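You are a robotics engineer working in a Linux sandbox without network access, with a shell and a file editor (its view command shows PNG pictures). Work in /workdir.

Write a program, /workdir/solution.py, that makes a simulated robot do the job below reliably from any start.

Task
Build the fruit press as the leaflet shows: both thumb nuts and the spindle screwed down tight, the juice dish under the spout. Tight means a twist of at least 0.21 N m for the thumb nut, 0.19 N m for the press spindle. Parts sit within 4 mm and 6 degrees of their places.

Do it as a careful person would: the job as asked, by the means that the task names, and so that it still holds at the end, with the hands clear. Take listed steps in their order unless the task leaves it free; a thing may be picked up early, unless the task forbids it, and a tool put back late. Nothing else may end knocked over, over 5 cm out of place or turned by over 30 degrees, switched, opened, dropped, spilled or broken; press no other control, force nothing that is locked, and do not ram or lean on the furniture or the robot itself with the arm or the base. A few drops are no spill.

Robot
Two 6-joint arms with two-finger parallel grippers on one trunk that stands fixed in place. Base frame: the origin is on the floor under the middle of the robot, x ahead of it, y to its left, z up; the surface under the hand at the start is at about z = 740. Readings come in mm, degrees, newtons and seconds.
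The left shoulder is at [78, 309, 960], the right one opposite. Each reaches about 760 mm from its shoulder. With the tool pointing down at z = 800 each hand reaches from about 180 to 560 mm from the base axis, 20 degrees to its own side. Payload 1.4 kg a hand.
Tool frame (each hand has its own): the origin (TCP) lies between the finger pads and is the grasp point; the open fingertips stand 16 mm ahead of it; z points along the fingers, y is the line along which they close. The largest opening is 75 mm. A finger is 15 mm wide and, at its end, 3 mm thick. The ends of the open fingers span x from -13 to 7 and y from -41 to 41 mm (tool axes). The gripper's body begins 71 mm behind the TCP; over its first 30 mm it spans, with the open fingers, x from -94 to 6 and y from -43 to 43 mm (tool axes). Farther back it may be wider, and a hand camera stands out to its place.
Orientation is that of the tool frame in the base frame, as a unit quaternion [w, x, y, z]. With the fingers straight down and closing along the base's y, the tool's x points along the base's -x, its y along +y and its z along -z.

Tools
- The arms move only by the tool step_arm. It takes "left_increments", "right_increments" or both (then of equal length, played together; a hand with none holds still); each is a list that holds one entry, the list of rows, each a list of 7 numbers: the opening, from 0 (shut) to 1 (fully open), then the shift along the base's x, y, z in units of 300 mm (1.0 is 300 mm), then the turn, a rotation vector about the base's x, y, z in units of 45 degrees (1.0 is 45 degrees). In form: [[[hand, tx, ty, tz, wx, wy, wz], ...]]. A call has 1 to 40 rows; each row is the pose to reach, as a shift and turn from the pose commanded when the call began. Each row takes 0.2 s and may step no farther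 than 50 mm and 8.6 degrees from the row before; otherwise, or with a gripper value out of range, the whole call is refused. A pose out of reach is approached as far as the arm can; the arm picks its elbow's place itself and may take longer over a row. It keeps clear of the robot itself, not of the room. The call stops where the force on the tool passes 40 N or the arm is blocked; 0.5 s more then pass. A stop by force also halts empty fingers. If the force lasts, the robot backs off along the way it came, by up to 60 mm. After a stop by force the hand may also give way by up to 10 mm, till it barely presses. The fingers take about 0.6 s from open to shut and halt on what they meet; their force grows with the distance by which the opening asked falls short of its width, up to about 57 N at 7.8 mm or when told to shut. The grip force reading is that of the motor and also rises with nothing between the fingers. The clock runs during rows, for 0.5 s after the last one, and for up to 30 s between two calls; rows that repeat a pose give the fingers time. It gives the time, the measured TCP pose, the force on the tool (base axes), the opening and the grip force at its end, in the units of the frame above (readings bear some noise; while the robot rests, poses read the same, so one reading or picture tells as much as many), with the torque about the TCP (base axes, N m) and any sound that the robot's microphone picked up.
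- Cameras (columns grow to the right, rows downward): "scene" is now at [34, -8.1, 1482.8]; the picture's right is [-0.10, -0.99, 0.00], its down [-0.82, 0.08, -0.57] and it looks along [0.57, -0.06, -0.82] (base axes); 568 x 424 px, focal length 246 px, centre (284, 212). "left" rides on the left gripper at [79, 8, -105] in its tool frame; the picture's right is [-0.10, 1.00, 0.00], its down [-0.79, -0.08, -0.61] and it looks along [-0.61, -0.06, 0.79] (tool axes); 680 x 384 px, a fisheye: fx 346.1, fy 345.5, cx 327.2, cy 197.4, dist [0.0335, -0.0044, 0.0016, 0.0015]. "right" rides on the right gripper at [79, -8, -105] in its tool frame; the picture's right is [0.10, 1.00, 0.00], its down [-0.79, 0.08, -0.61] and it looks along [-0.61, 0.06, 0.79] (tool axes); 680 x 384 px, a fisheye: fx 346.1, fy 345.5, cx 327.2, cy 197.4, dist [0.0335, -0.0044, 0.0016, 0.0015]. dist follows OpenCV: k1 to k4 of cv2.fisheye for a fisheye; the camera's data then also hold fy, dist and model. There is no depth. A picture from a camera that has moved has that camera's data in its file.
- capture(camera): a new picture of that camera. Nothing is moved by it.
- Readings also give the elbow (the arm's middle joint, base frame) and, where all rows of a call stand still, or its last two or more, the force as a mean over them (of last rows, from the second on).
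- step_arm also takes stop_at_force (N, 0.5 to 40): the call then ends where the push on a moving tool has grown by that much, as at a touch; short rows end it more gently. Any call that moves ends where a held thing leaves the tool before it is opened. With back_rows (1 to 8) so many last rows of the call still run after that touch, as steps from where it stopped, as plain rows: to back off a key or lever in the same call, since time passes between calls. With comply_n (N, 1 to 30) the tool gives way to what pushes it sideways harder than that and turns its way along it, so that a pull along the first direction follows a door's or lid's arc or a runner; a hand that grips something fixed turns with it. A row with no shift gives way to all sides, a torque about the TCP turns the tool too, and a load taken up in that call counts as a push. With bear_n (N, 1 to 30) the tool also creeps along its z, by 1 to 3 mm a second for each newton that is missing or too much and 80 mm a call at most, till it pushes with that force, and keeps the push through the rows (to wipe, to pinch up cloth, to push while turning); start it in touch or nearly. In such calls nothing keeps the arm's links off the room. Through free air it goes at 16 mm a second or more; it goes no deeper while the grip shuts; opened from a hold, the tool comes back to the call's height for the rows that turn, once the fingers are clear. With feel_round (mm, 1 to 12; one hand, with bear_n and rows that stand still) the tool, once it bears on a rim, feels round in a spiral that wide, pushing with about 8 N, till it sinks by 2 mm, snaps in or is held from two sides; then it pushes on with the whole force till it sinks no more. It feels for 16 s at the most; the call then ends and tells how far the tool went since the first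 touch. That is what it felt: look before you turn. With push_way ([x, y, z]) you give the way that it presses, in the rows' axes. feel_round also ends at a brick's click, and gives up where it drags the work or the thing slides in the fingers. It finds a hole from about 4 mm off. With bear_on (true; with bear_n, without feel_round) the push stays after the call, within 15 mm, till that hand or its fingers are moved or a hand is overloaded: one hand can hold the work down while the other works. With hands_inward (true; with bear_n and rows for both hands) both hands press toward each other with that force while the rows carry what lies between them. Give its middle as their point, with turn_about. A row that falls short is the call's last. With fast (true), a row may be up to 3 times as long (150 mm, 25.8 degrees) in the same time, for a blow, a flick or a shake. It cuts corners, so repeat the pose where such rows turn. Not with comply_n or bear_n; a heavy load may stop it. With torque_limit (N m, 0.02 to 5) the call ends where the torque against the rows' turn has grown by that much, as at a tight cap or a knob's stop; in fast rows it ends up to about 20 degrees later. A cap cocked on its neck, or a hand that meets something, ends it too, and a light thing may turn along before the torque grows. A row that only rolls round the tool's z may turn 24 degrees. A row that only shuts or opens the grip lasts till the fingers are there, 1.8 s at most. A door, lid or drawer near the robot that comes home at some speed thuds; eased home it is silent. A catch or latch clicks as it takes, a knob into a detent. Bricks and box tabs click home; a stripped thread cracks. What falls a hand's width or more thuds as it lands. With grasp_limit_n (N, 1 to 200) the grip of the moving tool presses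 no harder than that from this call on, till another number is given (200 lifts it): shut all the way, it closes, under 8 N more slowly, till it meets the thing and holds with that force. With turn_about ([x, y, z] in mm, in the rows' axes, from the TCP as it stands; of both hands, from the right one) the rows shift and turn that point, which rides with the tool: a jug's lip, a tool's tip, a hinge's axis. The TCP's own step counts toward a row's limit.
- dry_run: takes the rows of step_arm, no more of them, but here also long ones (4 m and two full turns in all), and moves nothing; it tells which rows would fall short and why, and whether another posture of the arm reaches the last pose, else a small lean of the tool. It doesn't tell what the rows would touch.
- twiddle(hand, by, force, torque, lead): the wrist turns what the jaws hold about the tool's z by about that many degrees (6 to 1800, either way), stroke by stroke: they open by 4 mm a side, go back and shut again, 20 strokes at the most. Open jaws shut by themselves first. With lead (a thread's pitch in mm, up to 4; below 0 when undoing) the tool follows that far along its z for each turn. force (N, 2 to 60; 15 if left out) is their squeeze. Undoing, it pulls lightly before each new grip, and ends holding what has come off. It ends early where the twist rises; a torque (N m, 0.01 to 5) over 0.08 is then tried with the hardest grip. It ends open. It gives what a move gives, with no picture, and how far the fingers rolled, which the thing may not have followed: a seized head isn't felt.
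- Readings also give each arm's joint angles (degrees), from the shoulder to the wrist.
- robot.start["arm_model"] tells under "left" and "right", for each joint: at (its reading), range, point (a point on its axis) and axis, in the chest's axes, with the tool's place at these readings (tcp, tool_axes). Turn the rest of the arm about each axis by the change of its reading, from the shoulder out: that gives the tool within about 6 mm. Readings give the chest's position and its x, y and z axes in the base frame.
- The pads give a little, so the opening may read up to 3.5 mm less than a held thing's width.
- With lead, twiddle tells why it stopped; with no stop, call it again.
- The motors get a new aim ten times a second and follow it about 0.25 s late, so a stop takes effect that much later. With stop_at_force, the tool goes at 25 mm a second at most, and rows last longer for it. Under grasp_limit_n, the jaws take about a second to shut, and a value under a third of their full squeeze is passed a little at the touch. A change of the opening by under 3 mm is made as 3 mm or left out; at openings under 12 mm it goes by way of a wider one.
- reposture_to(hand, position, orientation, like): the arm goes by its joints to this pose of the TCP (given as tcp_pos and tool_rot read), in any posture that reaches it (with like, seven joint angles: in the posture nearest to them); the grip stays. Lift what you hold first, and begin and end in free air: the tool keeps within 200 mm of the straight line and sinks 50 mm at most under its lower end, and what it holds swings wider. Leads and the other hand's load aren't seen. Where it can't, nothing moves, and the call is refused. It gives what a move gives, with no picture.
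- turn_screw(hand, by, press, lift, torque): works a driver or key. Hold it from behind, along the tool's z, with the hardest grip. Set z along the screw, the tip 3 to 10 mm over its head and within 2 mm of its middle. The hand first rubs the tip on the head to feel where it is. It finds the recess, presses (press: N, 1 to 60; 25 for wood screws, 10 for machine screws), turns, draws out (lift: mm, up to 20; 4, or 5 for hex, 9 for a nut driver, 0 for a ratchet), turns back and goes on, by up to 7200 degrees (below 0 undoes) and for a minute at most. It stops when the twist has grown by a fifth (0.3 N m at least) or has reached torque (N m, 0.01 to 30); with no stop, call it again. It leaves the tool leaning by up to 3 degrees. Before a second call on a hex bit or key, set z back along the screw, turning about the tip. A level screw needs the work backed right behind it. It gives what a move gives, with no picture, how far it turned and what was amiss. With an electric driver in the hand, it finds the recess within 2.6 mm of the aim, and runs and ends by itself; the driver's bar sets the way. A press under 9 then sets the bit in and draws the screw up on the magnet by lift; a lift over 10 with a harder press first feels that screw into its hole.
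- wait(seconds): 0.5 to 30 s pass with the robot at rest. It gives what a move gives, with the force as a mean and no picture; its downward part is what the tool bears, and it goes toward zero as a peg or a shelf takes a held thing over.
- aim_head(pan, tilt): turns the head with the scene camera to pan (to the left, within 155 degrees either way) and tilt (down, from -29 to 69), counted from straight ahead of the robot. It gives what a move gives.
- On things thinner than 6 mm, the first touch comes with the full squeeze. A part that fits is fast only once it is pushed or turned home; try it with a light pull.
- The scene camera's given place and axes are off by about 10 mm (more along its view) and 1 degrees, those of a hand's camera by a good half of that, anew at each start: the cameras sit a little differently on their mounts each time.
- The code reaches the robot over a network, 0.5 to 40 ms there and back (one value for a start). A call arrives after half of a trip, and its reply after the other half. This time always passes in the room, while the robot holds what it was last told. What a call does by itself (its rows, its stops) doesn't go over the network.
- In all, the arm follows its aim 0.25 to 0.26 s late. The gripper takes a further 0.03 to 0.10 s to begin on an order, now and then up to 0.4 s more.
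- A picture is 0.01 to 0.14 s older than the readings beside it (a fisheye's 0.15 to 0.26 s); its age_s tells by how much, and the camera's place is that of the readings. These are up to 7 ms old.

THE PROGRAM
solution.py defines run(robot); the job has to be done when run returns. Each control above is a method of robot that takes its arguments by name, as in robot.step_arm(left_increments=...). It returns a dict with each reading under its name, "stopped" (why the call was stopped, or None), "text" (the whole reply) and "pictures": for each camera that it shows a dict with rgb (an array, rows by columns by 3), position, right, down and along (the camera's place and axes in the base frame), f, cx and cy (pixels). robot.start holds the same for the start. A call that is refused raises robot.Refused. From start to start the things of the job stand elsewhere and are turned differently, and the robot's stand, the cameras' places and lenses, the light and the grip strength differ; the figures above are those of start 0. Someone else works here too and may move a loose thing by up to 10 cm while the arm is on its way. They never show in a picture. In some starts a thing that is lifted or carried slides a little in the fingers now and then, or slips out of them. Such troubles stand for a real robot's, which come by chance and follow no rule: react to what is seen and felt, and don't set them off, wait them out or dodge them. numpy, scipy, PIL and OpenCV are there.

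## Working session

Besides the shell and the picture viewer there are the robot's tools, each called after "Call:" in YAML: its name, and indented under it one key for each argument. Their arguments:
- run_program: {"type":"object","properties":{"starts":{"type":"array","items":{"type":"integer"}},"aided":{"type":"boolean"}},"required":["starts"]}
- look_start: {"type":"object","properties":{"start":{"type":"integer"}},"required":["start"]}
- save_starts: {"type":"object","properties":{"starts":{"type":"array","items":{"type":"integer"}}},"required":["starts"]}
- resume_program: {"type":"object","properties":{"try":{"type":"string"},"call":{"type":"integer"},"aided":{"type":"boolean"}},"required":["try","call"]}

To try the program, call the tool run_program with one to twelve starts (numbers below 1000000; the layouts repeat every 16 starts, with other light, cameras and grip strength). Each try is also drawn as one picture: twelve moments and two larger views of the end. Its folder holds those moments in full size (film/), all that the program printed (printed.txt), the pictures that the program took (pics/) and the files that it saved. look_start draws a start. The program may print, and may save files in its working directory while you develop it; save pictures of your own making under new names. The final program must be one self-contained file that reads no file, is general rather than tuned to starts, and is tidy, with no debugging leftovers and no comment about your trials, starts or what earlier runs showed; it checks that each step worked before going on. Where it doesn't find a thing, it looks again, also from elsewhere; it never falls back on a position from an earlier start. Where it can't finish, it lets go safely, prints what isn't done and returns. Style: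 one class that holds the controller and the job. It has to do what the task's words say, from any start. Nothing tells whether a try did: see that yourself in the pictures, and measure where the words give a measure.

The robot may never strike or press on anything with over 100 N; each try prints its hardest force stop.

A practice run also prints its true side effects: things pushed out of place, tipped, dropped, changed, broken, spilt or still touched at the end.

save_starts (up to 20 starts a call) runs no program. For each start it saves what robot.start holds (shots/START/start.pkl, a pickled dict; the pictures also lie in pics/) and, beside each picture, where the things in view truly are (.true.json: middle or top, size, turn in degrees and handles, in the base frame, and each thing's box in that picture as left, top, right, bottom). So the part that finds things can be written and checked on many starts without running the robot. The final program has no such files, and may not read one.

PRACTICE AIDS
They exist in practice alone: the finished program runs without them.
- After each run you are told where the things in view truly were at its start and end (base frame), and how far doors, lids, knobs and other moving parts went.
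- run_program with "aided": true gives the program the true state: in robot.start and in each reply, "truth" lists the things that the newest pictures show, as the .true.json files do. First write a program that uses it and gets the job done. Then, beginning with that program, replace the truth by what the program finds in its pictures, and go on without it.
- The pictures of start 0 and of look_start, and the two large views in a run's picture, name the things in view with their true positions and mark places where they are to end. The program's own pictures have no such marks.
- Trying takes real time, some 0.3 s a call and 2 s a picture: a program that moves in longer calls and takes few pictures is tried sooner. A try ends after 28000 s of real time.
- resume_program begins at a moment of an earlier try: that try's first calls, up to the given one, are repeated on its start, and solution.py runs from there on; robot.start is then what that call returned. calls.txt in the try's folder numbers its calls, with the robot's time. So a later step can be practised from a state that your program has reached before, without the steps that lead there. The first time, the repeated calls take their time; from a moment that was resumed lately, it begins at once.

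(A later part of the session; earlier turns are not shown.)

```bash
cd /workdir; ls runs/043_start44; for s in 43 44 41 38 36 48 50 51 53 62; do echo "== $s"; grep -E "MISSED|late|CENTRE|RELAY|twist|left the tool" runs/043_start$s/out.txt | cut -c1-200 | head -30; done
```

```text
calls.txt
checks.pkl
film
film.png
out.txt
pics
printed.txt
shots.pkl
solution.py
== 43
hunt pressing plate  0.80/229
==  pressing plate right w 29 tilt 40.00 pinch [ 0.  0. 83.] merits 7 7 at [0. 0.] t 810.00
sight pressing plate 0.72 47 [ 4.22 -1.18 -2.49  0.3  -0.54 -0.63] #136
sight pressing plate 0.81 65 [ 1.52  0.68 -0.68  0.16  0.32 -0.96] #137
inspect pressing plate 0.74 65 [ 0.7  0.9 -0.6 -0.1 -0.3  0.1] #144 #145
 w 28.90 span 120.00 False twist -0.03 0.09 rest 7.50 pinch [ 1.1 -1.4  0.1] F [7.5, 2.3, 2.0]
 w 28.90 span 120.00 False twist 0.02 0.08 rest 7.08 pinch [ 1.  -0.7  0.1] F [0.0, -0.1, 0.7]
 w 28.90 span 120.00 False twist -0.05 -0.00 rest 6.67 pinch [-0.1  0.2 -2.4] F [0.8, 0.0, 2.1]
 w 28.90 span 120.00 False twist -0.01 0.06 rest 6.25 pinch [ 1.4 -2.1  0.5] F [8.6, 2.7, 3.6]
 w 28.90 span 120.00 False twist -0.00 0.03 rest 5.83 pinch [ 0.1  0.4 -2.3] F [-5.0, -2.5, 0.1]
 w 28.90 span 120.00 False twist -0.02 0.05 rest 5.42 pinch [ 2.1 -1.3 -0. ] F [-4.8, -3.3, -1.3]
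 w 28.50 span 120.00 False twist -0.01 0.05 rest 5.00 pinch [ 1.9 -1.5 -0.6] F [7.0, 3.0, 1.5]
 w 28.10 span 120.00 False twist 0.01 0.07 rest 4.58 pinch [ 1.1 -0.5 -1.1] F [0.2, -1.5, 0.8]
 w 28.50 span 120.00 False twist -0.05 0.05 rest 4.17 pinch [ 0.7 -0.1  0.1] F [-6.1, -3.0, -0.7]
 w 28.50 span 120.00 False twist -0.06 0.08 rest 3.75 pinch [ 1.2 -0.5 -2. ] F [-2.4, -1.6, 0.5]
 w 28.10 span 120.00 False twist 0.02 0.02 rest 3.33 pinch [ 1.4 -1.5 -0.9] F [8.1, 2.4, 3.1]
 w 28.10 span 120.00 False twist -0.02 0.01 rest 2.92 pinch [ 1.3 -0.7 -1.3] F [-7.7, -2.6, 0.3]
 w 28.50 span 120.00 False twist 0.01 0.04 rest 2.50 pinch [ 0.4 -0.2 -1.2] F [0.1, -0.5, 0.3]
 w 28.50 span 120.00 False twist 0.00 0.06 rest 2.08 pinch [ 0.6  0.2 -2.2] F [-5.7, -2.5, 0.5]
 w 28.50 span 120.00 False twist -0.02 0.09 rest 1.67 pinch [ 0.4  0.1 -0.4] F [-9.3, -6.3, 0.4]
 w 28.50 span 120.00 False twist 0.04 0.05 rest 1.25 pinch [ 0.2 -0.  -1.6] F [-4.8, -3.7, 0.1]
 w 28.50 span 120.00 False twist -0.02 0.07 rest 0.83 pinch [ 0.6  0.1 -2.6] F [-7.6, -4.7, -0.5]
 w 28.50 span 120.00 False twist 0.03 0.03 rest 0.42 pinch [ 1.1 -2.  -0.6] F [-9.7, -3.8, 0.9]
 w 28.50 span 120.00 False twist -0.04 0.32 rest 0.00 pinch [-0.1  0.1 -0.9] F [-7.3, -4.8, 0.3]
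 w 28.90 span 11.00 False twist -0.06 0.17 rest 0.00 pinch [ 0.1 -0.5 -1.8] F [0.5, -0.1, 0.4]
 w 28.90 span 11.00 False twist -0.05 0.06 rest 0.00 pinch [ 0.6 -1.1 -1.3] F [0.5, 0.6, -0.3]
 w 28.90 span 11.00 False twist -0.01 0.15 rest 0.00 pinch [ 0.8  0.3 -1.1] F [-3.1, -1.3, -0.2]
 w 28.90 span 16.00 False twist -0.01 0.28 rest 0.00 pinch [ 1.1 -0.4 -0.5] F [4.2, 0.0, 1.9]
 w 28.90 span 16.00 False twist 0.01 0.25 rest 0.00 pinch [ 1.1 -0.3 -1.2] F [-2.9, -1.6, 0.3]
 w 28.90 span 16.00 False twist 0.01 0.07 rest 0.00 pinch [ 1.6 -1.3 -0.6] F [7.4, 2.1, 2.5]
== 44
hunt pressing plate  0.79/241
CENTRE left 6.40 30.24
==  pressing plate right w 29 tilt 40.00 pinch [ 0.  0. 83.] merits 7 7 at [0. 0.] t 785.40
sight pressing plate 0.89 54 [ 2.79 -0.31 -2.67  0.02 -0.01 -0.66] #125
sight pressing plate 0.87 67 [-0.12 -0.2   0.9   0.02  0.15 -1.44] #126
inspect pressing plate 0.83 73 [-1.6  0.7  0.1 -0.3  0.3 -0.1] #133 #134
 w 28.80 span 130.00 False twist -0.04 0.03 rest 7.50 pinch [ 1.  -1.4 -0.3] F [7.4, 3.8, 2.9]
 w 28.20 span 130.00 False twist -0.06 0.08 rest 7.05 pinch [ 0.7 -0.2 -1.1] F [-7.6, -5.3, -0.4]
 w 29.00 span 130.00 False twist -0.01 0.10 rest 6.60 pinch [ 0.9 -0.4 -1.4] F [-7.2, -4.4, 0.1]
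 w 28.80 span 130.00 False twist -0.06 0.05 rest 6.15 pinch [ 0.8 -0.3 -1.6] F [5.4, 3.7, 2.3]
 w 28.20 span 130.00 False twist -0.02 0.11 rest 5.69 pinch [ 1.5 -1.  -0.9] F [-7.0, -5.9, -0.9]
 w 29.00 span 130.00 False twist -0.02 0.06 rest 5.24 pinch [ 1.1 -0.7 -1. ] F [-5.9, -3.6, -0.1]
 w 28.80 span 130.00 False twist -0.07 0.13 rest 4.79 pinch [ 0.7 -0.4 -1.3] F [-5.9, -4.6, 0.2]
 w 28.50 span 130.00 False twist 0.03 0.07 rest 4.34 pinch [ 0.6 -0.5 -0.1] F [-7.2, -5.1, 0.3]
 w 28.80 span 130.00 False twist 0.03 0.07 rest 3.89 pinch [ 1.1 -0.6 -0.1] F [-5.5, -3.8, 0.0]
 w 28.80 span 130.00 False twist 0.00 0.10 rest 3.44 pinch [ 1.  -0.8 -0.1] F [-5.5, -3.7, -0.6]
 w 28.50 span 130.00 False twist -0.02 0.09 rest 2.99 pinch [ 0.9 -0.6  0.8] F [-6.0, -4.5, -0.8]
 w 28.80 span 130.00 False twist -0.03 0.09 rest 2.53 pinch [ 1.1 -0.5 -0.6] F [-6.3, -5.5, 0.0]
 w 28.80 span 130.00 False twist -0.03 0.05 rest 2.08 pinch [ 0.3 -0.4  0.8] F [-1.7, -2.9, 0.0]
 w 28.50 span 130.00 False twist 0.00 0.03 rest 1.63 pinch [ 0.4 -0.4  0.5] F [-4.6, -3.5, 0.4]
 w 28.80 span 130.00 False twist 0.04 0.08 rest 1.18 pinch [ 0.9 -0.7  0.2] F [-5.1, -4.4, -0.5]
 w 29.00 span 130.00 False twist 0.02 0.05 rest 0.73 pinch [ 0.9 -0.9  1. ] F [-2.7, -2.7, -0.3]
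 w 28.50 span 130.00 True twist -0.07 -0.12 rest 0.28 pinch [ 0.1 -1.  -1.1] F [1.3, 1.6, 1.5]
 w 28.80 span 11.00 False twist -0.07 0.36 rest 0.00 pinch [ 0.6 -0.4 -1.7] F [2.2, -1.4, 1.2]
 w 28.80 span 11.00 False twist -0.08 0.38 rest 0.00 pinch [ 1.1 -0.4 -0.7] F [-3.3, -3.4, 0.2]
 w 29.00 span 11.00 False twist -0.02 0.35 rest 0.00 pinch [1.7 0.3 0.6] F [4.4, 0.2, 1.4]
 w 29.00 span 16.00 False twist -0.10 0.57 rest 0.00 pinch [ 1.5  0.3 -0.3] F [-3.3, -3.5, 0.3]
 w 29.00 span 16.00 False twist 0.01 0.47 rest 0.00 pinch [ 1.9  0.1 -0.1] F [-3.6, -3.0, -0.4]
 w 29.00 span 16.00 False twist -0.06 0.48 rest 0.00 pinch [ 1.  -0.1 -0.6] F [-2.9, -2.5, 0.0]
 w 28.80 span 130.00 False twist 0.03 0.11 rest 7.50 pinch [ 0.1  1.  -0.9] F [-9.3, 2.4, -0.5]
== 41
hunt pressing plate  0.65/182
==  pressing plate right w 29 tilt 30.00 pinch [ 0.  0. 83.] merits 7 7 at [0. 0.] t 790.40
sight pressing plate 0.70 49 [ 2.12 -0.08 -0.7  -0.15  0.65 -0.26] #130
sight pressing plate 0.72 60 [ 0.85  0.33 -1.07 -0.03  0.21 -0.81] #131
inspect pressing plate 0.89 93 [ 0.7  1.3 -0.2 -0.2 -0.6 -0.1] #138 #139
 w 28.80 span 140.00 False twist -0.05 0.05 rest 7.50 pinch [ 1.  -1.   0.6] F [-2.8, -0.4, 0.1]
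 w 28.80 span 140.00 False twist 0.05 0.07 rest 7.01 pinch [ 0.9 -1.  -0.4] F [-5.6, -2.7, -0.2]
 w 28.40 span 140.00 False twist -0.03 0.06 rest 6.53 pinch [ 1.2 -1.6 -0. ] F [7.4, 2.3, 2.8]
 w 29.00 span 140.00 False twist 0.01 0.07 rest 6.04 pinch [ 0.4 -0.5 -1.3] F [-3.9, -2.4, 0.5]
 w 28.40 span 140.00 False twist -0.05 0.09 rest 5.56 pinch [ 0.5 -0.1  1.1] F [-4.7, -2.8, -0.4]
 w 28.40 span 140.00 False twist 0.03 0.08 rest 5.07 pinch [ 0.8 -1.3  0.3] F [-5.1, -2.3, -0.2]
 w 29.00 span 140.00 False twist 0.01 0.05 rest 4.58 pinch [ 0.6 -0.5 -1.2] F [6.1, 1.4, 1.9]
 w 28.40 span 140.00 False twist 0.03 -0.00 rest 4.10 pinch [ 1.4 -1.4  0.4] F [6.3, 2.2, 2.7]
 w 28.60 span 140.00 False twist 0.02 0.04 rest 3.61 pinch [ 0.3 -0.3 -1.6] F [-6.5, -3.5, -0.6]
 w 28.80 span 140.00 False twist 0.01 0.03 rest 3.12 pinch [ 0.5 -0.8  0.2] F [-3.4, -1.9, -0.5]
 w 28.40 span 140.00 False twist 0.01 0.04 rest 2.64 pinch [0.  0.5 0.3] F [6.0, 2.1, 2.4]
 w 28.80 span 140.00 False twist 0.00 0.08 rest 2.15 pinch [ 0.4 -0.2  2.1] F [4.9, 1.8, 2.7]
 w 29.00 span 140.00 False twist -0.04 0.00 rest 1.67 pinch [ 0.9 -1.5  0.9] F [-7.5, -3.0, -0.3]
 w 28.40 span 140.00 False twist -0.01 0.06 rest 1.18 pinch [ 0.6 -0.4  1.2] F [1.2, -1.6, -0.8]
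 w 28.80 span 140.00 False twist 0.02 0.06 rest 0.69 pinch [ 0.6 -0.7  2. ] F [-3.3, -1.2, -0.1]
 w 28.80 span 140.00 True twist -0.03 0.04 rest 0.21 pinch [ 2.1 -1.   0.2] F [0.1, 0.6, -0.3]
 w 28.40 span 11.00 False twist -0.01 0.60 rest 0.00 pinch [-0.2 -0.5 -1.7] F [-2.2, -1.7, -0.1]
 w 28.40 span 11.00 False twist 0.01 0.61 rest 0.00 pinch [ 1.8 -0.7  0.4] F [-0.8, -2.3, -0.2]
 w 28.40 span 11.00 False twist -0.04 0.51 rest 0.00 pinch [ 1.  -0.5 -1.3] F [-5.8, -2.9, 0.6]
 w 28.80 span 140.00 False twist 0.03 0.11 rest 7.50 pinch [-0.1 -0.8 -0.3] F [-7.9, 2.6, 0.2]
 w 28.80 span 140.00 False twist -0.08 0.09 rest 7.01 pinch [ 0.2 -0.   0.6] F [6.5, -4.1, 3.0]
 w 28.40 span 140.00 False twist 0.02 0.07 rest 6.53 pinch [-0.2 -1.7 -0.8] F [7.6, -1.9, 2.7]
 w 28.80 span 140.00 False twist 0.06 0.07 rest 6.04 pinch [ 0.3 -0.3 -0.6] F [-8.6, 2.5, -0.3]
 w 28.60 span 140.00 False twist -0.04 0.07 rest 5.56 pinch [-0.7 -2.4  0.5] F [-8.1, 2.8, -0.6]
 w 28.60 span 140.00 False twist 0.03 0.09 rest 5.07 pinch [ 0.2 -0.8  0.5] F [6.2, -2.1, 2.1]
== 38
hunt pressing plate  0.81/251
==  pressing plate right w 29 tilt 40.00 pinch [ 0.  0. 83.] merits 7 7 at [0. 0.] t 810.30
sight pressing plate 0.87 55 [ 4.73  2.16 -2.45 -0.15  0.12  0.71] #135
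sight pressing plate 0.82 63 [ 0.82  0.15 -0.12  0.02  0.21 -2.03] #136
inspect pressing plate 0.81 76 [-1.1  1.4  1.   0.2  0.7  0. ] #143 #144
 w 28.50 span 80.00 False twist 0.03 0.18 rest 7.50 pinch [ 0.4  0.2 -1.1] F [-11.1, 3.2, -3.9]
 w 29.00 span 80.00 False twist -0.01 0.10 rest 7.22 pinch [ 0.2  0.1 -3.6] F [-8.9, 1.6, -3.3]
 w 28.80 span 80.00 False twist -0.04 0.17 rest 6.94 pinch [ 0.1  0.2 -3.3] F [-9.0, 1.8, -3.4]
 w 28.80 span 80.00 False twist 0.01 0.16 rest 6.67 pinch [ 0.3  0.6 -3.5] F [-9.8, 2.1, -2.7]
 w 29.00 span 80.00 False twist -0.02 0.02 rest 6.39 pinch [-0.2  0.2  1. ] F [-1.0, -0.2, -0.3]
 w 28.50 span 80.00 False twist -0.03 0.08 rest 6.11 pinch [-0.1 -0.1 -3.1] F [-3.6, 1.8, -2.0]
 w 28.50 span 80.00 False twist -0.05 0.14 rest 5.83 pinch [ 0.6 -0.4  1. ] F [-9.4, 1.6, -2.2]
 w 29.00 span 80.00 False twist 0.04 0.08 rest 5.56 pinch [-0.3 -1.6 -0.4] F [-9.1, 1.1, -3.6]
 w 28.50 span 80.00 False twist 0.00 0.15 rest 5.28 pinch [ 0.6 -0.5 -3. ] F [-7.9, 1.4, -3.7]
 w 28.50 span 80.00 False twist -0.08 0.14 rest 5.00 pinch [-0.5 -0.1 -2.2] F [-9.3, 2.1, -3.2]
 w 29.00 span 80.00 False twist 0.02 0.13 rest 4.72 pinch [ 0.4 -0.6  0.7] F [-8.6, 1.2, -2.2]
 w 28.80 span 80.00 False twist 0.02 0.10 rest 4.44 pinch [ 0.  -0.4 -3.2] F [-5.7, 0.3, -1.9]
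 w 28.80 span 80.00 False twist 0.02 0.19 rest 4.17 pinch [ 0.2  0.4 -4.5] F [-10.3, 1.0, -3.6]
 w 29.00 span 80.00 False twist -0.07 0.17 rest 3.89 pinch [-0.1 -0.8  0.1] F [-9.8, 2.7, -3.1]
 w 28.80 span 80.00 False twist 0.05 0.03 rest 3.61 pinch [-0.7 -2.3  0.3] F [1.8, -1.6, -0.5]
 w 28.50 span 80.00 False twist -0.04 0.10 rest 3.33 pinch [ 0.  -0.6 -2.9] F [-6.1, 0.7, -3.5]
 w 29.00 span 80.00 False twist -0.07 0.08 rest 3.06 pinch [-0.3 -0.4 -3.2] F [-8.0, 2.2, -2.1]
 w 28.30 span 80.00 False twist -0.08 0.03 rest 2.78 pinch [-0.2 -1.7  1.6] F [2.1, -2.0, -0.4]
 w 28.80 span 80.00 False twist -0.02 -0.00 rest 2.50 pinch [-0.7 -0.5 -1.8] F [0.5, -0.1, 0.6]
 w 29.00 span 80.00 False twist -0.01 0.15 rest 2.22 pinch [-0.1 -0.1 -1.4] F [-7.5, 1.5, -2.4]
 w 28.30 span 80.00 False twist -0.08 0.08 rest 1.94 pinch [-0.2 -0.8  0.4] F [-7.5, 1.1, -1.4]
 w 28.80 span 80.00 False twist 0.01 0.12 rest 1.67 pinch [-0.4 -0.7  0.5] F [-6.1, 0.3, -2.9]
 w 29.00 span 80.00 False twist -0.06 0.04 rest 1.39 pinch [-0.7 -2.1 -2.5] F [0.8, -0.9, -1.9]
 w 28.30 span 80.00 False twist -0.04 0.06 rest 1.11 pinch [-0.3 -1.1  0.4] F [-7.6, 2.3, -2.3]
 w 29.00 span 80.00 False twist -0.01 0.10 rest 0.83 pinch [-0.2 -0.2 -4. ] F [-9.1, 3.0, -3.0]
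== 36
hunt pressing plate  0.75/216
==  pressing plate right w 29 tilt 30.00 pinch [ 0.  0. 83.] merits 7 7 at [0. 0.] t 738.50
sight pressing plate 0.83 58 [ 1.18 -2.92 -1.87 -0.3   0.18 -0.16] #120
sight pressing plate 0.84 69 [ 0.17  0.1   0.36 -0.01  0.18 -1.27] #121
inspect pressing plate 0.72 76 [ 2.3  1.   0.1 -0.3 -0.4  0.1] #132 #133
 w 28.30 span 180.00 False twist -0.02 0.08 rest 7.50 pinch [-0.7  0.8 -2.1] F [-4.8, -1.3, 0.4]
 w 28.50 span 180.00 False twist 0.03 0.06 rest 6.88 pinch [-0.2 -0.6 -2.8] F [1.9, -0.5, -0.4]
 w 28.30 span 180.00 False twist 0.07 0.06 rest 6.25 pinch [-0.2  0.  -1.7] F [0.3, -1.0, 0.2]
 w 28.30 span 180.00 False twist 0.02 0.06 rest 5.62 pinch [-0.4 -0.4 -2.7] F [-2.9, -0.7, 0.5]
 w 28.30 span 180.00 False twist 0.01 0.04 rest 5.00 pinch [-0.2 -0.5 -3.2] F [-3.7, -0.8, -0.3]
 w 28.30 span 180.00 False twist -0.00 0.06 rest 4.38 pinch [-0.2 -0.1 -2. ] F [-0.3, -1.0, -0.7]
 w 28.30 span 180.00 False twist 0.03 0.05 rest 3.75 pinch [-0.4  0.5 -1. ] F [4.0, 1.4, 1.0]
 w 28.50 span 180.00 False twist 0.04 0.03 rest 3.12 pinch [-0.1 -0.7 -2.2] F [1.4, 1.8, -0.4]
 w 28.30 span 180.00 False twist -0.02 0.04 rest 2.50 pinch [-0.1  0.2 -1.4] F [0.8, 0.0, -0.2]
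 w 28.30 span 180.00 False twist -0.01 0.02 rest 1.88 pinch [-0.  -0.2 -0.2] F [-0.5, -0.8, 0.2]
 w 28.30 span 180.00 False twist 0.03 0.07 rest 1.25 pinch [-0.7  0.3 -2.5] F [-2.0, -0.3, -0.1]
 w 28.30 span 180.00 False twist 0.02 0.02 rest 0.62 pinch [-0.2 -0.4 -0.7] F [3.2, 0.3, -0.1]
 w 28.30 span 180.00 True twist -0.02 -0.02 rest 0.00 pinch [ 0.3  0.9 -1. ] F [-0.6, 0.7, -0.2]
 w 28.30 span 11.00 False twist 0.07 0.47 rest 0.00 pinch [ 0.1 -0.8 -0.3] F [-2.7, -1.5, 1.4]
 w 28.30 span 11.00 False twist 0.04 0.49 rest 0.00 pinch [ 1.  -0.7 -0.3] F [0.8, -1.0, 0.2]
 w 28.30 span 11.00 False twist 0.06 0.50 rest 0.00 pinch [ 0.4 -0.7 -0.4] F [-0.2, 0.0, -0.2]
 w 29.10 span 140.00 False twist 0.02 0.06 rest 7.50 pinch [ 0.6  1.  -0.3] F [6.3, -4.7, 3.6]
 w 28.30 span 140.00 False twist -0.03 0.02 rest 7.01 pinch [ 0.4  0.1 -0. ] F [4.5, -4.5, 3.0]
 w 28.90 span 140.00 False twist -0.02 0.05 rest 6.53 pinch [-0.4 -0.6 -0.6] F [4.2, -2.4, 2.5]
 w 28.90 span 140.00 False twist 0.01 0.07 rest 6.04 pinch [-0.3 -0.  -2.9] F [-2.8, 1.7, 0.4]
 w 28.30 span 140.00 False twist 0.00 0.06 rest 5.56 pinch [-0.7 -0.3 -2.8] F [-3.3, 2.3, 0.4]
 w 28.90 span 140.00 False twist 0.02 0.07 rest 5.07 pinch [ 0.2  0.4 -3.5] F [-3.3, 2.6, -0.7]
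 w 28.90 span 140.00 False twist -0.02 0.07 rest 4.58 pinch [-0.   0.1 -1.8] F [4.3, -3.9, 1.9]
 w 28.50 span 140.00 False twist -0.02 0.06 rest 4.10 pinch [-0.5 -0.  -2.2] F [-3.5, 1.7, -0.4]
 w 28.90 span 140.00 False twist 0.04 0.07 rest 3.61 pinch [-0.6 -0.5 -1.5] F [4.3, -3.4, 0.1]
== 48
hunt pressing plate  0.76/214
==  pressing plate right w 29 tilt 40.00 pinch [ 0.  0. 83.] merits 7 7 at [0. 0.] t 853.90
sight pressing plate 0.80 56 [ 6.26 -1.36 -2.17  0.28 -1.1  -0.29] #143
sight pressing plate 0.80 68 [ 3.44 -0.12 -1.06  0.18  0.35 -1.31] #144
inspect pressing plate 0.76 64 [-1.1  0.6  0.2  0.1  0.4 -0.2] #151 #152
 w 28.40 span 130.00 False twist -0.02 -0.03 rest 7.50 pinch [-0.8 -4.   0.5] F [5.6, 1.9, 2.2]
 w 28.90 span 130.00 False twist -0.05 0.07 rest 7.05 pinch [-0.8 -4.1 -0.8] F [4.0, -0.1, 0.5]
 w 29.20 span 130.00 False twist 0.00 0.05 rest 6.60 pinch [-0.2 -4.8 -2.4] F [-8.8, -5.6, 0.7]
 w 28.40 span 130.00 False twist -0.04 0.06 rest 6.15 pinch [-0.9 -4.2 -0.4] F [-7.1, -4.3, -0.3]
 w 29.00 span 130.00 False twist 0.01 0.06 rest 5.69 pinch [-0.8 -4.  -0.2] F [-6.2, -4.3, -0.4]
 w 29.20 span 130.00 False twist 0.03 0.05 rest 5.24 pinch [-1.5 -3.1 -3. ] F [-6.4, -4.3, -0.5]
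 w 28.40 span 130.00 False twist -0.04 0.08 rest 4.79 pinch [-0.6 -3.  -0.9] F [5.5, 1.5, 2.9]
 w 29.00 span 130.00 False twist -0.05 0.03 rest 4.34 pinch [-0.8 -3.1 -1.5] F [2.5, 0.9, -1.2]
 w 28.90 span 130.00 False twist -0.04 -0.02 rest 3.89 pinch [-0.7 -3.7  0.4] F [4.6, 2.2, 1.5]
 w 28.40 span 130.00 False twist 0.01 0.04 rest 3.44 pinch [-0.8 -3.4 -0.2] F [-4.1, -3.0, -0.3]
 w 29.00 span 130.00 False twist -0.03 0.06 rest 2.99 pinch [-0.8 -3.1 -0.6] F [-4.2, -4.0, 0.0]
 w 28.80 span 130.00 False twist -0.08 0.06 rest 2.53 pinch [-0.3 -3.5 -0.7] F [-8.3, -6.0, 0.2]
 w 28.60 span 130.00 False twist -0.12 0.06 rest 2.08 pinch [-0.9 -3.2 -0.8] F [-8.1, -5.1, -0.1]
 w 29.00 span 130.00 False twist -0.01 0.08 rest 1.63 pinch [-1.7 -2.3 -0.8] F [-10.7, -5.1, -0.7]
 w 28.80 span 130.00 False twist -0.02 0.03 rest 1.18 pinch [-1.1 -2.3 -2.7] F [-7.3, -3.6, 0.4]
 w 28.70 span 130.00 False twist 0.02 0.06 rest 0.73 pinch [-0.9 -2.9 -2.1] F [-6.3, -4.6, -0.4]
 w 29.00 span 130.00 True twist -0.05 -0.10 rest 0.28 pinch [-0.3 -1.1 -1.3] F [2.0, 0.1, 1.8]
 w 29.00 span 11.00 False twist -0.02 0.21 rest 0.00 pinch [ 0.2 -0.7 -2.8] F [-4.0, -2.9, 0.3]
 w 28.90 span 11.00 False twist -0.05 0.19 rest 0.00 pinch [ 1.5 -0.7 -0.3] F [-0.7, -1.0, -0.5]
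 w 28.90 span 11.00 False twist -0.01 0.27 rest 0.00 pinch [ 0.6 -0.1 -0.6] F [-6.0, -3.3, -0.1]
 w 28.90 span 16.00 False twist -0.03 0.31 rest 0.00 pinch [2.  0.1 0.6] F [4.0, -0.5, 1.0]
 w 28.80 span 16.00 False twist -0.01 0.33 rest 0.00 pinch [ 0.3 -0.6 -0.2] F [2.0, -1.1, 0.4]
 w 28.70 span 16.00 False twist 0.02 0.43 rest 0.00 pinch [ 0.6 -0.4  0.3] F [0.6, -1.6, -0.3]
 w 28.60 span 130.00 False twist -0.08 0.04 rest 7.50 pinch [ 1.5 -1.2 -2.8] F [-7.0, 2.0, 0.0]
 w 29.00 span 130.00 False twist 0.05 0.13 rest 7.05 pinch [ 0.9 -1.6  0.2] F [-7.8, 1.9, 0.4]
== 50
hunt pressing plate  0.88/269
CENTRE left 6.40 30.24
==  pressing plate right w 29 tilt 40.00 pinch [ 0.  0. 83.] merits 7 7 at [0. 0.] t 819.80
sight pressing plate 0.95 57 [ 2.98 -1.94 -3.06 -0.11  0.27 -0.82] #133
sight pressing plate 0.80 67 [-0.11 -0.39  0.64 -0.07  0.25 -1.5 ] #134
inspect pressing plate 0.69 57 [-0.1 -0.5  0.1 -0.9  0.1  0.1] #141 #142
 w 28.30 span 120.00 False twist -0.15 -0.07 rest 7.50 pinch [-1.6  4.1 -1.9] F [7.4, 5.4, 3.3]
 w 28.30 span 120.00 False twist -0.00 0.02 rest 7.08 pinch [-1.3  4.2 -0.7] F [7.4, 5.7, 3.5]
 w 28.60 span 120.00 False twist 0.11 0.01 rest 6.67 pinch [-2.9  5.5 -2.8] F [8.0, 5.3, 2.5]
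 w 28.60 span 120.00 False twist -0.01 0.16 rest 6.25 pinch [-1.8  4.7 -2.7] F [-3.0, -2.0, -0.8]
 w 28.60 span 120.00 False twist 0.04 0.18 rest 5.83 pinch [-1.1  4.5 -3.9] F [-7.1, -4.1, -0.8]
 w 28.60 span 120.00 False twist 0.01 0.08 rest 5.42 pinch [-0.7  3.6 -1.1] F [-1.0, 0.9, -0.2]
 w 28.30 span 120.00 False twist 0.03 0.05 rest 5.00 pinch [-1.9  4.  -1.9] F [4.3, 1.9, 1.0]
 w 28.60 span 120.00 False twist -0.00 0.11 rest 4.58 pinch [ 0.   2.  -1.8] F [-6.6, -4.8, 0.1]
 w 28.30 span 120.00 False twist -0.00 0.06 rest 4.17 pinch [-1.7  2.3 -2. ] F [4.5, 2.8, 0.9]
 w 28.60 span 120.00 False twist -0.05 0.20 rest 3.75 pinch [-1.2  3.7 -4.8] F [-6.7, -4.4, 0.3]
 w 28.60 span 120.00 False twist 0.02 0.12 rest 3.33 pinch [-0.9  2.9 -3.2] F [-3.1, -3.1, 0.4]
 w 28.60 span 120.00 False twist -0.01 0.07 rest 2.92 pinch [-0.4  2.9 -3.8] F [-3.1, -2.6, -0.3]
 w 28.60 span 120.00 False twist 0.04 0.01 rest 2.50 pinch [-0.6  3.  -2.3] F [5.8, 3.2, 1.1]
 w 28.60 span 120.00 False twist -0.04 0.12 rest 2.08 pinch [-1.2  3.2 -3.6] F [-4.7, -3.4, -0.4]
 w 28.60 span 120.00 False twist -0.04 0.08 rest 1.67 pinch [-1.8  2.8 -2.6] F [-3.5, -3.7, 0.7]
 w 28.60 span 120.00 True twist -0.03 0.01 rest 1.25 pinch [-4.3 -1.9 -4.6] F [-0.2, -0.3, 0.4]
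 w 28.80 span 11.00 False twist -0.00 0.04 rest 0.83 pinch [ 0.6 -0.8  0. ] F [-3.2, -1.5, 0.4]
 w 28.80 span 11.00 False twist -0.04 0.08 rest 0.83 pinch [ 0.7 -0.1  0.8] F [6.7, 3.1, 2.1]
 w 28.30 span 11.00 False twist -0.00 0.06 rest 0.83 pinch [ 0.2 -0.8 -0.5] F [-1.6, -0.1, -0.9]
 w 28.80 span 16.00 False twist -0.02 -0.02 rest 0.83 pinch [ 1.2 -1.9 -0.2] F [-7.2, -3.5, 0.0]
 w 28.30 span 16.00 False twist -0.03 0.03 rest 0.83 pinch [-0.3 -0.7 -0.4] F [-2.1, -0.9, -0.3]
 w 28.80 span 16.00 False twist -0.00 0.09 rest 0.83 pinch [ 0.3 -0.9  0.1] F [-1.5, -0.6, 0.0]
 w 28.80 span 120.00 False twist -0.01 0.04 rest 0.83 pinch [-0.1  3.7 -0.8] F [7.5, 4.6, 2.5]
 w 28.80 span 120.00 True twist -0.01 0.01 rest 0.42 pinch [-1.4  0.8 -0.8] F [0.7, 1.7, 1.3]
== 51
hunt pressing plate  0.73/178
==  pressing plate right w 29 tilt 30.00 pinch [ 0.  0. 83.] merits 7 7 at [0. 0.] t 802.00
sight pressing plate 0.85 60 [ 1.62 -1.07 -1.62  0.29 -0.32 -0.16] #128
sight pressing plate 0.78 65 [ 0.    0.31  0.99 -0.03  0.18 -1.93] #129
inspect pressing plate 0.88 92 [ 2.5  1.   0.1 -0.2 -0.4 -0.1] #136 #137
CENTRE right 6.59 20.38
 w 28.40 span 180.00 False twist -0.01 0.06 rest 7.50 pinch [-1.   0.7 -0.5] F [5.2, 3.3, 2.3]
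 w 28.40 span 180.00 False twist 0.03 0.10 rest 6.88 pinch [-1.6  1.5 -2.5] F [-3.8, -3.1, 0.0]
 w 28.40 span 180.00 False twist 0.03 0.07 rest 6.25 pinch [-0.8  0.4 -2.1] F [3.1, 0.8, -0.1]
 w 28.40 span 180.00 False twist 0.06 0.04 rest 5.62 pinch [-0.6 -0.3 -2.3] F [-2.6, -0.6, 0.5]
 w 28.40 span 180.00 False twist 0.04 0.06 rest 5.00 pinch [-0.7  0.3 -2. ] F [-0.9, -0.3, -0.2]
 w 28.40 span 180.00 False twist 0.04 0.07 rest 4.38 pinch [-0.2  0.3 -2.1] F [2.9, 0.7, 1.6]
 w 28.40 span 180.00 False twist 0.05 0.07 rest 3.75 pinch [-1.2  0.7 -1.2] F [-7.1, -3.2, 0.5]
 w 28.40 span 180.00 False twist -0.03 0.08 rest 3.12 pinch [-0.1  0.1 -1.5] F [1.5, 1.8, 0.7]
 w 28.40 span 180.00 False twist 0.02 0.06 rest 2.50 pinch [-0.7  0.4 -2.4] F [-4.7, -1.7, 0.2]
 w 28.40 span 180.00 False twist 0.03 0.03 rest 1.88 pinch [-0.9  0.6 -1.1] F [1.2, -0.1, 0.2]
 w 28.40 span 180.00 False twist 0.00 0.08 rest 1.25 pinch [-0.5  0.6 -1.1] F [2.8, 0.3, 0.7]
 w 28.40 span 180.00 False twist 0.03 0.12 rest 0.62 pinch [-1.1  1.  -2. ] F [-5.5, -1.8, 0.1]
 w 28.40 span 180.00 False twist 0.02 0.57 rest 0.00 pinch [-0.4 -1.9 -0.4] F [-1.4, -1.1, 0.1]
 w 28.70 span 11.00 False twist 0.05 0.54 rest 0.00 pinch [-0.9 -0.3 -0.7] F [0.5, -1.8, -0.2]
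 w 28.40 span 11.00 False twist 0.05 0.54 rest 0.00 pinch [-0.1 -0.4 -1.4] F [2.6, 0.0, 0.4]
 w 28.40 span 11.00 False twist 0.05 0.52 rest 0.00 pinch [-0.2 -0.3 -1.7] F [5.8, 1.7, 1.6]
 w 28.40 span 140.00 False twist 0.03 0.07 rest 7.50 pinch [ 0.1 -0.8 -0.2] F [-3.6, 2.6, -0.7]
 w 28.70 span 140.00 False twist 0.04 0.05 rest 7.01 pinch [-0.5 -1.3 -1.1] F [0.2, 0.7, 0.5]
 w 29.00 span 140.00 False twist 0.06 0.08 rest 6.53 pinch [ 0.2 -0.1 -0.1] F [-7.3, 3.1, 0.5]
 w 28.40 span 140.00 False twist -0.04 -0.03 rest 6.04 pinch [-0.7 -2.  -0. ] F [7.3, -3.7, 2.4]
 w 28.70 span 140.00 False twist 0.03 0.04 rest 5.56 pinch [ 0.  -0.3 -1.1] F [-1.2, 0.4, 0.5]
 w 29.00 span 140.00 False twist 0.03 0.10 rest 5.07 pinch [ 0.4 -0.1 -0.2] F [-5.5, 3.0, 0.0]
 w 28.40 span 140.00 False twist -0.05 0.04 rest 4.58 pinch [-0.3 -1.  -1.4] F [1.0, 1.1, 0.4]
 w 28.70 span 140.00 False twist -0.02 0.03 rest 4.10 pinch [ 0.3 -0.5 -2.1] F [5.1, -3.1, 1.7]
== 53
hunt pressing plate  0.78/238
==  pressing plate right w 29 tilt 30.00 pinch [ 0.  0. 83.] merits 7 7 at [0. 0.] t 828.00
sight pressing plate 0.97 85 [ 3.5   0.54  0.01 -0.09  0.62  0.01] #131
sight pressing plate 0.04 3 [-0.21 -0.15  0.13  0.02 -0.01  0.  ] #132
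sight pressing plate 0.06 5 [ 2.86 -0.49 -0.87  0.1   0.58 -0.05] #133
TROUBLE the pressing plate is not where it was t 846.50 #134 #135 #136 #137 #138 #139 #140 #141 #142 #143 #144
hunt pressing plate  0.82/254
==  pressing plate right w 29 tilt 30.00 pinch [ 0.  0. 83.] merits 7 7 at [0. 0.] t 935.10
sight pressing plate 0.99 86 [ 0.23  2.29 -0.11  0.35  0.43  0.03] #148
sight pressing plate 0.89 71 [-0.35  0.06  0.4   0.28  0.02 -0.01] #149
inspect pressing plate 0.75 87 [-1.8  2.4 -0.9  0.4 -0.2 -0. ] #156 #157
 w 28.80 span 180.00 False twist 0.03 0.03 rest 7.50 pinch [-0.3  0.9 -1.6] F [4.1, 1.2, 2.2]
 w 28.80 span 180.00 False twist -0.03 0.06 rest 6.88 pinch [-0.4  0.6 -1.4] F [1.7, 0.1, 1.0]
 w 28.40 span 180.00 False twist -0.05 0.11 rest 6.25 pinch [-0.8  1.3 -1.5] F [5.1, 1.1, 0.4]
 w 28.40 span 180.00 False twist 0.01 0.06 rest 5.62 pinch [-0.6  1.3 -1.4] F [4.3, 1.8, 2.1]
 w 28.40 span 180.00 False twist 0.00 0.10 rest 5.00 pinch [-1.1  1.4 -1.9] F [-2.3, -3.1, 0.0]
 w 28.40 span 180.00 False twist 0.07 0.04 rest 4.38 pinch [-0.7  1.  -1.6] F [0.1, 0.4, 0.0]
 w 28.40 span 180.00 False twist -0.01 0.07 rest 3.75 pinch [-0.7  1.  -1.8] F [3.7, 3.8, -0.6]
 w 28.10 span 180.00 False twist 0.02 0.08 rest 3.12 pinch [-0.5  0.3 -1.5] F [-2.5, -1.1, 0.0]
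 w 28.40 span 180.00 False twist 0.01 0.04 rest 2.50 pinch [-1.2  1.2 -1.7] F [-1.8, -1.5, -0.1]
 w 28.40 span 180.00 False twist -0.01 0.10 rest 1.88 pinch [-0.9  1.2 -2.3] F [4.2, 1.4, 0.1]
 w 28.40 span 180.00 False twist -0.01 0.06 rest 1.25 pinch [-0.7  1.5 -1.5] F [-0.6, -0.6, -0.2]
 w 28.40 span 180.00 False twist -0.01 0.09 rest 0.62 pinch [-0.4  0.  -1.1] F [0.1, -0.2, -0.3]
 w 28.40 span 180.00 True twist -0.02 -0.09 rest 0.00 pinch [ 0.   0.1 -0.7] F [0.7, 0.7, 1.5]
 w 28.40 span 11.00 False twist -0.01 0.49 rest 0.00 pinch [-0.7 -0.5  0.1] F [1.0, 0.5, 0.5]
 w 28.40 span 11.00 False twist -0.04 0.63 rest 0.00 pinch [-0.9 -0.4 -0.5] F [-2.2, -2.9, 0.2]
 w 28.40 span 11.00 False twist 0.01 0.50 rest 0.00 pinch [ 0.6  0.5 -0.7] F [0.7, 0.1, 0.8]
 w 28.80 span 110.00 False twist -0.05 0.05 rest 7.50 pinch [ 0.4  0.2 -1.4] F [8.9, 3.4, 3.2]
 w 28.40 span 110.00 False twist -0.05 0.05 rest 7.12 pinch [ 0.7 -1.1 -0.1] F [-5.4, -2.6, -1.7]
 w 28.80 span 110.00 False twist 0.05 0.07 rest 6.74 pinch [ 1.1 -0.9  0.6] F [2.6, 1.5, 2.1]
== 62
hunt pressing plate  0.88/275
==  pressing plate right w 29 tilt 40.00 pinch [ 0.  0. 83.] merits 7 7 at [0. 0.] t 807.70
sight pressing plate 0.96 65 [ 3.92 -1.13 -2.96 -0.2   0.43 -0.77] #132
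sight pressing plate 0.85 71 [-0.51 -0.5   0.47  0.03  0.23 -1.88] #133
inspect pressing plate 0.66 52 [ 0.6  1.  -0.4 -0.3 -0.3 -0. ] #140 #141
 w 28.70 span 120.00 False twist -0.01 0.00 rest 7.50 pinch [ 0.2 -0.9 -0.5] F [-1.6, -0.5, -1.0]
 w 28.70 span 120.00 False twist -0.03 0.05 rest 7.08 pinch [ 0.6 -0.8 -0.8] F [-0.5, -0.1, 0.8]
 w 28.60 span 120.00 False twist -0.00 0.05 rest 6.67 pinch [ 0.6 -1.1 -2.8] F [-5.0, -3.9, -2.6]
 w 28.70 span 120.00 False twist 0.05 0.12 rest 6.25 pinch [ 0.2 -0.7 -0.7] F [-6.6, -5.9, -3.1]
 w 28.70 span 120.00 False twist -0.02 0.08 rest 5.83 pinch [ 0.4 -0.6 -3.1] F [-7.4, -6.2, -3.4]
 w 28.60 span 120.00 False twist -0.00 0.07 rest 5.42 pinch [-0.  -0.6 -2.9] F [-4.4, -4.5, -4.2]
 w 28.70 span 120.00 False twist 0.00 0.09 rest 5.00 pinch [ 0.3 -0.7 -4.2] F [-7.4, -4.8, -4.2]
 w 28.60 span 120.00 False twist -0.01 0.10 rest 4.58 pinch [ 0.9 -1.1 -0.3] F [-7.3, -5.0, -3.7]
 w 28.60 span 120.00 False twist -0.05 0.05 rest 4.17 pinch [ 0.8 -1.4 -2.2] F [-5.9, -4.8, -3.7]
 w 28.70 span 120.00 False twist 0.04 0.06 rest 3.75 pinch [ 0.6 -1.3 -0.1] F [-3.6, -3.9, -2.5]
 w 28.70 span 120.00 False twist 0.01 0.10 rest 3.33 pinch [ 0.4 -0.9 -0.5] F [-8.0, -6.0, -3.2]
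 w 28.70 span 120.00 False twist -0.03 0.08 rest 2.92 pinch [ 1.1 -1.1 -2.8] F [-5.9, -4.4, -3.5]
 w 28.60 span 120.00 False twist -0.08 0.03 rest 2.50 pinch [ 0.5 -1.1 -2.3] F [5.8, 3.7, 0.4]
 w 28.50 span 120.00 False twist 0.00 0.06 rest 2.08 pinch [ 0.7 -1.  -1.2] F [-7.0, -4.5, -3.9]
 w 28.40 span 120.00 False twist 0.02 0.07 rest 1.67 pinch [ 0.4 -0.7 -0.4] F [-8.5, -5.3, -4.0]
 w 28.40 span 120.00 False twist 0.01 -0.01 rest 1.25 pinch [ 1.3 -1.5 -2.2] F [0.4, -1.6, -1.1]
 w 28.30 span 120.00 False twist -0.01 0.11 rest 0.83 pinch [ 0.4 -0.7 -2. ] F [-5.7, -4.4, -2.9]
 w 28.50 span 120.00 False twist -0.01 0.20 rest 0.42 pinch [ 1.1 -1.1 -2. ] F [-6.2, -5.5, -3.7]
 w 28.50 span 120.00 True twist 0.02 -0.03 rest 0.00 pinch [2.1 0.5 0.4] F [-0.4, -0.6, -0.7]
 w 28.50 span 11.00 False twist 0.09 0.52 rest 0.00 pinch [ 0.6 -0.3 -0.4] F [-3.0, -3.3, 0.3]
 w 28.50 span 11.00 False twist 0.01 0.55 rest 0.00 pinch [ 0.2 -0.2  0.4] F [-1.8, -3.3, 0.4]
 w 28.50 span 11.00 False twist 0.04 0.55 rest 0.00 pinch [ 0.4 -0.3  0.5] F [-2.2, -2.8, 0.2]
 w 28.90 span 130.00 False twist 0.00 0.04 rest 7.50 pinch [ 0.6 -0.8 -1.5] F [-5.5, 0.8, 0.5]
 w 28.60 span 130.00 False twist 0.04 0.10 rest 7.05 pinch [ 0.6 -0.9 -0.7] F [-8.5, 1.0, 0.8]
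 w 28.40 span 130.00 False twist -0.02 0.09 rest 6.60 pinch [ 0.4 -1.4 -0.4] F [-7.2, 1.9, -0.3]
```

```bash
cd /workdir; for s in 43 44 41 38 36 48 50 51 53 62; do echo "== $s"; grep -E "^(MISSED|TROUBLE|RELAY|CENTRE|LATE|late)|left the tool" runs/043_start$s/out.txt | cut -c1-110 | head -30; done; cat src/h_job.py src/g_screws.py
```

```text
== 43
== 44
TROUBLE a pose is out of reach t 637.80
CENTRE left 6.40 30.24
   [906 step_arm stopped=stopped in row 9 (left hand): the held thing left the tool; the commanded pose is now
TROUBLE the juice dish did not come up t 1724.90 #189 #190 #191 #192 #193 #194 #195 #196 #197 #198 #199
== 41
TROUBLE the fingers missed the spindle t 1556.10 #192 #193 #194 #195 #196 #197 #198 #199 #200 #201 #202
== 38
TROUBLE a tray is not to be seen t 74.00 #8 #9 #10 #11 #12 #13 #14 #15
   [756 step_arm stopped=stopped in row 15 (left hand): the held thing left the tool; the commanded pose is no
TROUBLE the spindle is not where it was t 1576.20 #189 #190 #191 #192 #193 #194 #195 #196 #197 #198 #199
== 36
TROUBLE the spindle is not where it was t 1475.90 #182 #183 #184 #185 #186 #187 #188 #189 #190 #191 #192
TROUBLE the juice dish is not where it was t 1765.60 #209 #210 #211 #212 #213 #214 #215 #216 #217 #218 #219
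TROUBLE the juice dish does not sit in its place t 1887.30 #233 #234 #235 #236 #237 #238 #239 #240 #241 #242 #
late left [26.71 18.84 31.38 -5.77 -0.9   4.03]
== 48
== 50
CENTRE left 6.40 30.24
TROUBLE the thumb nut is not where it was t 1272.10 #171 #172 #173 #174 #175 #176 #177 #178 #179 #180 #181
late right [  0.4   -0.47 -10.88  -1.99   0.15   0.9 ]
late right [  0.49  -0.49 -10.88  -1.99   0.15   0.9 ]
== 51
CENTRE right 6.59 20.38
== 53
TROUBLE the pressing plate is not where it was t 846.50 #134 #135 #136 #137 #138 #139 #140 #141 #142 #143 #144
   [839 step_arm stopped=stopped in row 13 (right hand): the held thing left the tool; the commanded pose is n
TROUBLE the spindle did not come up t 1639.20 #198 #199 #200 #201 #202 #203 #204 #205 #206 #207 #208
TROUBLE the juice dish does not sit in its place t 2071.10 #248 #249 #250 #251 #252 #253 #254 #255 #256 #257 #
== 62
    # -- the job ----------------------------------------------------------------------------------
    def occupant(self, place):
        return next((thing for thing in self.things if thing.berth is place), None)

    def open_berths(self, sort):
        return [place for place in BERTHS if place.kind is sort and self.occupant(place) is None]

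    def adopt(self, thing, place, seat):
        """Count a thing that was let go over a berth as part of the press if it is seen to sit there."""
        thing.seat = shift(z=place.kind.thread.rest) @ seat if place.kind.thread else seat
        thing.sure = self.sits(thing)
        thing.berth, thing.seat = (place, thing.seat) if thing.sure else (None, None)
        return thing.sure

    def put_in(self, place):
        plan = self.fetch(place)
        if plan is None:
            self.things.append(new_thing(place.kind, self.press() @ place.seat))
            if not self.adopt(self.things[-1], place, place.seat):
                self.things.pop()
                raise Trouble("no %s is to be seen" % place.kind.name)
            return
        arm, thing = plan.arm, plan.thing
        self.glance(arm)
        room = self.roomer(arm, self.obstacles(), alone=True)
        merit, seat = self.placing(arm, room, place, inverse(self.grip(arm)), plan.width)
        seat = seat if merit > 0 and place.kind is not STAVE else plan.seat
        try:
            (self.slide_in if place.kind is DISH else self.enter)(arm, place, seat)
        except Trouble:
            if self.holds(arm) or np.linalg.norm(self.astray(arm, seat)[:2]) > 15:
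                raise
        self.let_go(arm)
        if not self.adopt(thing, place, seat):
            raise Trouble("the %s does not sit in its place" % place.kind.name)

    def clear_hands(self):
        """Get both hands empty and into free air."""
        for arm in self.arms:
            if self.holds(arm):
                self.put_away(arm)
            elif arm.load is not None or arm.asked == 0:
                if arm.load is not None:
                    arm.load.pose, arm.load, arm.burden = self.held(arm), None, 0.0
                self.jaws(arm, arm.opening + 12)
                self.withdraw(arm)
            elif self.roomer(arm, self.obstacles())(self.posture(arm), arm.opening) < 10:
                self.withdraw(arm)

    def persist(self, step, *arguments):
        """Carry out a step, clearing the hands and trying anew where it goes wrong."""
        for left in range(5, -1, -1):
            try:
                if left < 5:
                    self.clear_hands()
                return step(*arguments)
            except (Trouble, self.robot.Refused) as trouble:
                log("TROUBLE", trouble, "t", self.reading["time"])
                if not left:
                    raise Trouble(trouble)
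                print("Trying again: %s." % trouble)

    def install(self, place):
        if self.occupant(place) is None:
            self.put_in(place)
        if place.kind.thread:
            self.screw(self.occupant(place))
        if place.kind is HOOP or place.kind is PLATE:
            self.centre(self.all(HOOP)[0])

    def build(self):
        self.persist(self.find_press)
        self.persist(self.take_stock)
        check(self, "stock")
        for slots in (FIRST_STAVES, OTHER_STAVES):
            for slot in self.slot_order(slots):
                self.persist(self.install, slot)
                check(self, "s%d" % len([t for t in self.things if t.berth]))
        for place in LATER_PARTS:
            self.persist(self.install, place)
            check(self, "s%d" % len([t for t in self.things if t.berth]))

    def run(self):
        try:
            self.build()
            print("The fruit press is built.")
        except Trouble as trouble:
            print("The press is not finished: %s." % trouble)
        for step in (self.clear_hands, lambda: self.park(self.left), lambda: self.park(self.right)):
            try:
                step()
            except (Trouble, self.robot.Refused) as trouble:
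                print("A hand could not be cleared: %s." % trouble)
    # -- screwing ---------------------------------------------------------------------------------
    def sweep(self, arm, thing, points, opening):
        """The tilt and the headings, clockwise, with which an arm can best turn a thing at these points."""
        room, best = self.roomer(arm, self.obstacles(thing), alone=True), SimpleNamespace(score=0, arm=arm)
        headings = self.facing(arm, points[0]) + np.arange(125, -126, -5)
        for tilt in range(0, 66, 5):
            free = [self.merit(arm, room, [pinch(p, heading, tilt) for p in points], opening) > 1 for heading in headings]
            for able, run in itertools.groupby(zip(free, headings), key=lambda pair: pair[0]):
                run = [heading for _, heading in run]
                score = able * (min(run[0] - run[-1], 180) - 2 * tilt + 100)
                way = self.way_in(pinch(points[0], np.mean(run), tilt))
                if score > best.score and len(run) > 8 and self.merit(arm, room, way, opening) > 0:
                    best = SimpleNamespace(score=score, arm=arm, tilt=tilt, first=run[0], last=run[-1])
        return best

    def arc(self, sweep, point, first, last):
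        headings = np.linspace(first, last, int(np.ceil(abs(last - first) / 7.5)) + 1)
        return [self.posture_for(sweep.arm, pinch(point, heading, sweep.tilt)) for heading in headings]

    def twist(self, arm, point):
        """The torque with which the hand turns what it holds clockwise about the upright through point."""
        force, torque = (np.array(self.reading[arm.name + key]) for key in ("_contact_force", "_ft_torque"))
        return (torque + np.cross(self.hand(arm)[:3, 3] - point, force) / 1000)[2]

    def stroke(self, sweep, thing, point, first, last, hard=False, **options):
        """Take hold at one heading, turn to another and let go; gives why it stopped, and the twist at the end."""
        arm, thread = sweep.arm, thing.kind.thread
        here = first + wrap(bearing(self.hand(arm)[:, 1]) - 90 - first + 90) - 90
        blocked = self.send(arm, self.arc(sweep, point, here, first), thread.opening)
        self.jaws(arm, 0, grasp_limit_n=thread.squeeze * (1.4 if hard else 1))
        if blocked or abs(arm.opening - thread.width + 2) > 6:
            raise Trouble("the fingers missed the %s" % thing.kind.name)
        w, t0 = arm.opening, self.twist(arm, point)
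        stopped = self.send(arm, self.arc(sweep, point, first, last), **options)
        twist = self.twist(arm, point)
        log(" w", w, "span", first - last, bool(stopped), "twist", t0, twist, "rest", thing.seat[2, 3] - thing.berth.seat[2, 3], "pinch", (apply(self.hand(arm), (0, 0, 8)) - point).round(1), "F", self.reading[arm.name + "_contact_force"])
        self.jaws(arm, thread.opening)
        return stopped, twist

    def screw(self, thing):
        """Turn a thing that sits on its thread down to its berth, stroke by stroke, till it is tight."""
        thread, home = thing.kind.thread, thing.berth.seat

        def point(seat):
            return apply(self.press() @ seat, (0, 0, thread.height))

        sweep = max((self.sweep(arm, thing, [point(thing.seat), point(home)], thread.opening) for arm in self.arms),
                    key=lambda s: s.score)
        if not sweep.score:
            raise Trouble("no room to turn the %s" % thing.kind.name)
        arm, middle, span = sweep.arm, (sweep.first + sweep.last) / 2, min(sweep.first - sweep.last, 180)
        log("sweep", arm.name, sweep.tilt, sweep.first, sweep.last, "t", self.reading["time"])
        self.park(self.other(arm))
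        self.go(arm, self.way_in(pinch(point(thing.seat), middle, sweep.tilt))[0], thread.opening)
        self.learn_press(self.look(arm))
        way = self.way_in(pinch(point(thing.seat), middle, sweep.tilt))
        if self.glide(arm, list(zip(way[1:], (6, 4, 2))), stop_at_force=18):
            raise Trouble("the hand met something on its way to the %s" % thing.kind.name)
        tight = False
        for _ in range(int((thread.rest / thread.pitch + 3) * 360 / span)):
            stopped, twist = self.stroke(sweep, thing, point(thing.seat), middle + span / 2, middle - span / 2,
                                         torque_limit=0.4)
            thing.seat = shift(z=max(thing.seat[2, 3] - home[2, 3] - thread.pitch * span / 360, 0)) @ home
            if stopped or twist > 0.22:
                for hard, half in ((False, 5.5), (True, 8)):
                    twist = np.median([self.stroke(sweep, thing, point(thing.seat), middle + half, middle - half, hard)[1]
                                       for _ in range(3)])
                    if twist > 1.6 * TIGHT:
                        break
                tight = twist > TIGHT
                if tight:
                    break
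        self.withdraw(arm)
        thing.seat = home
        if not tight or not self.sits(thing):
            raise Trouble("the %s does not get tight" % thing.kind.name)
```

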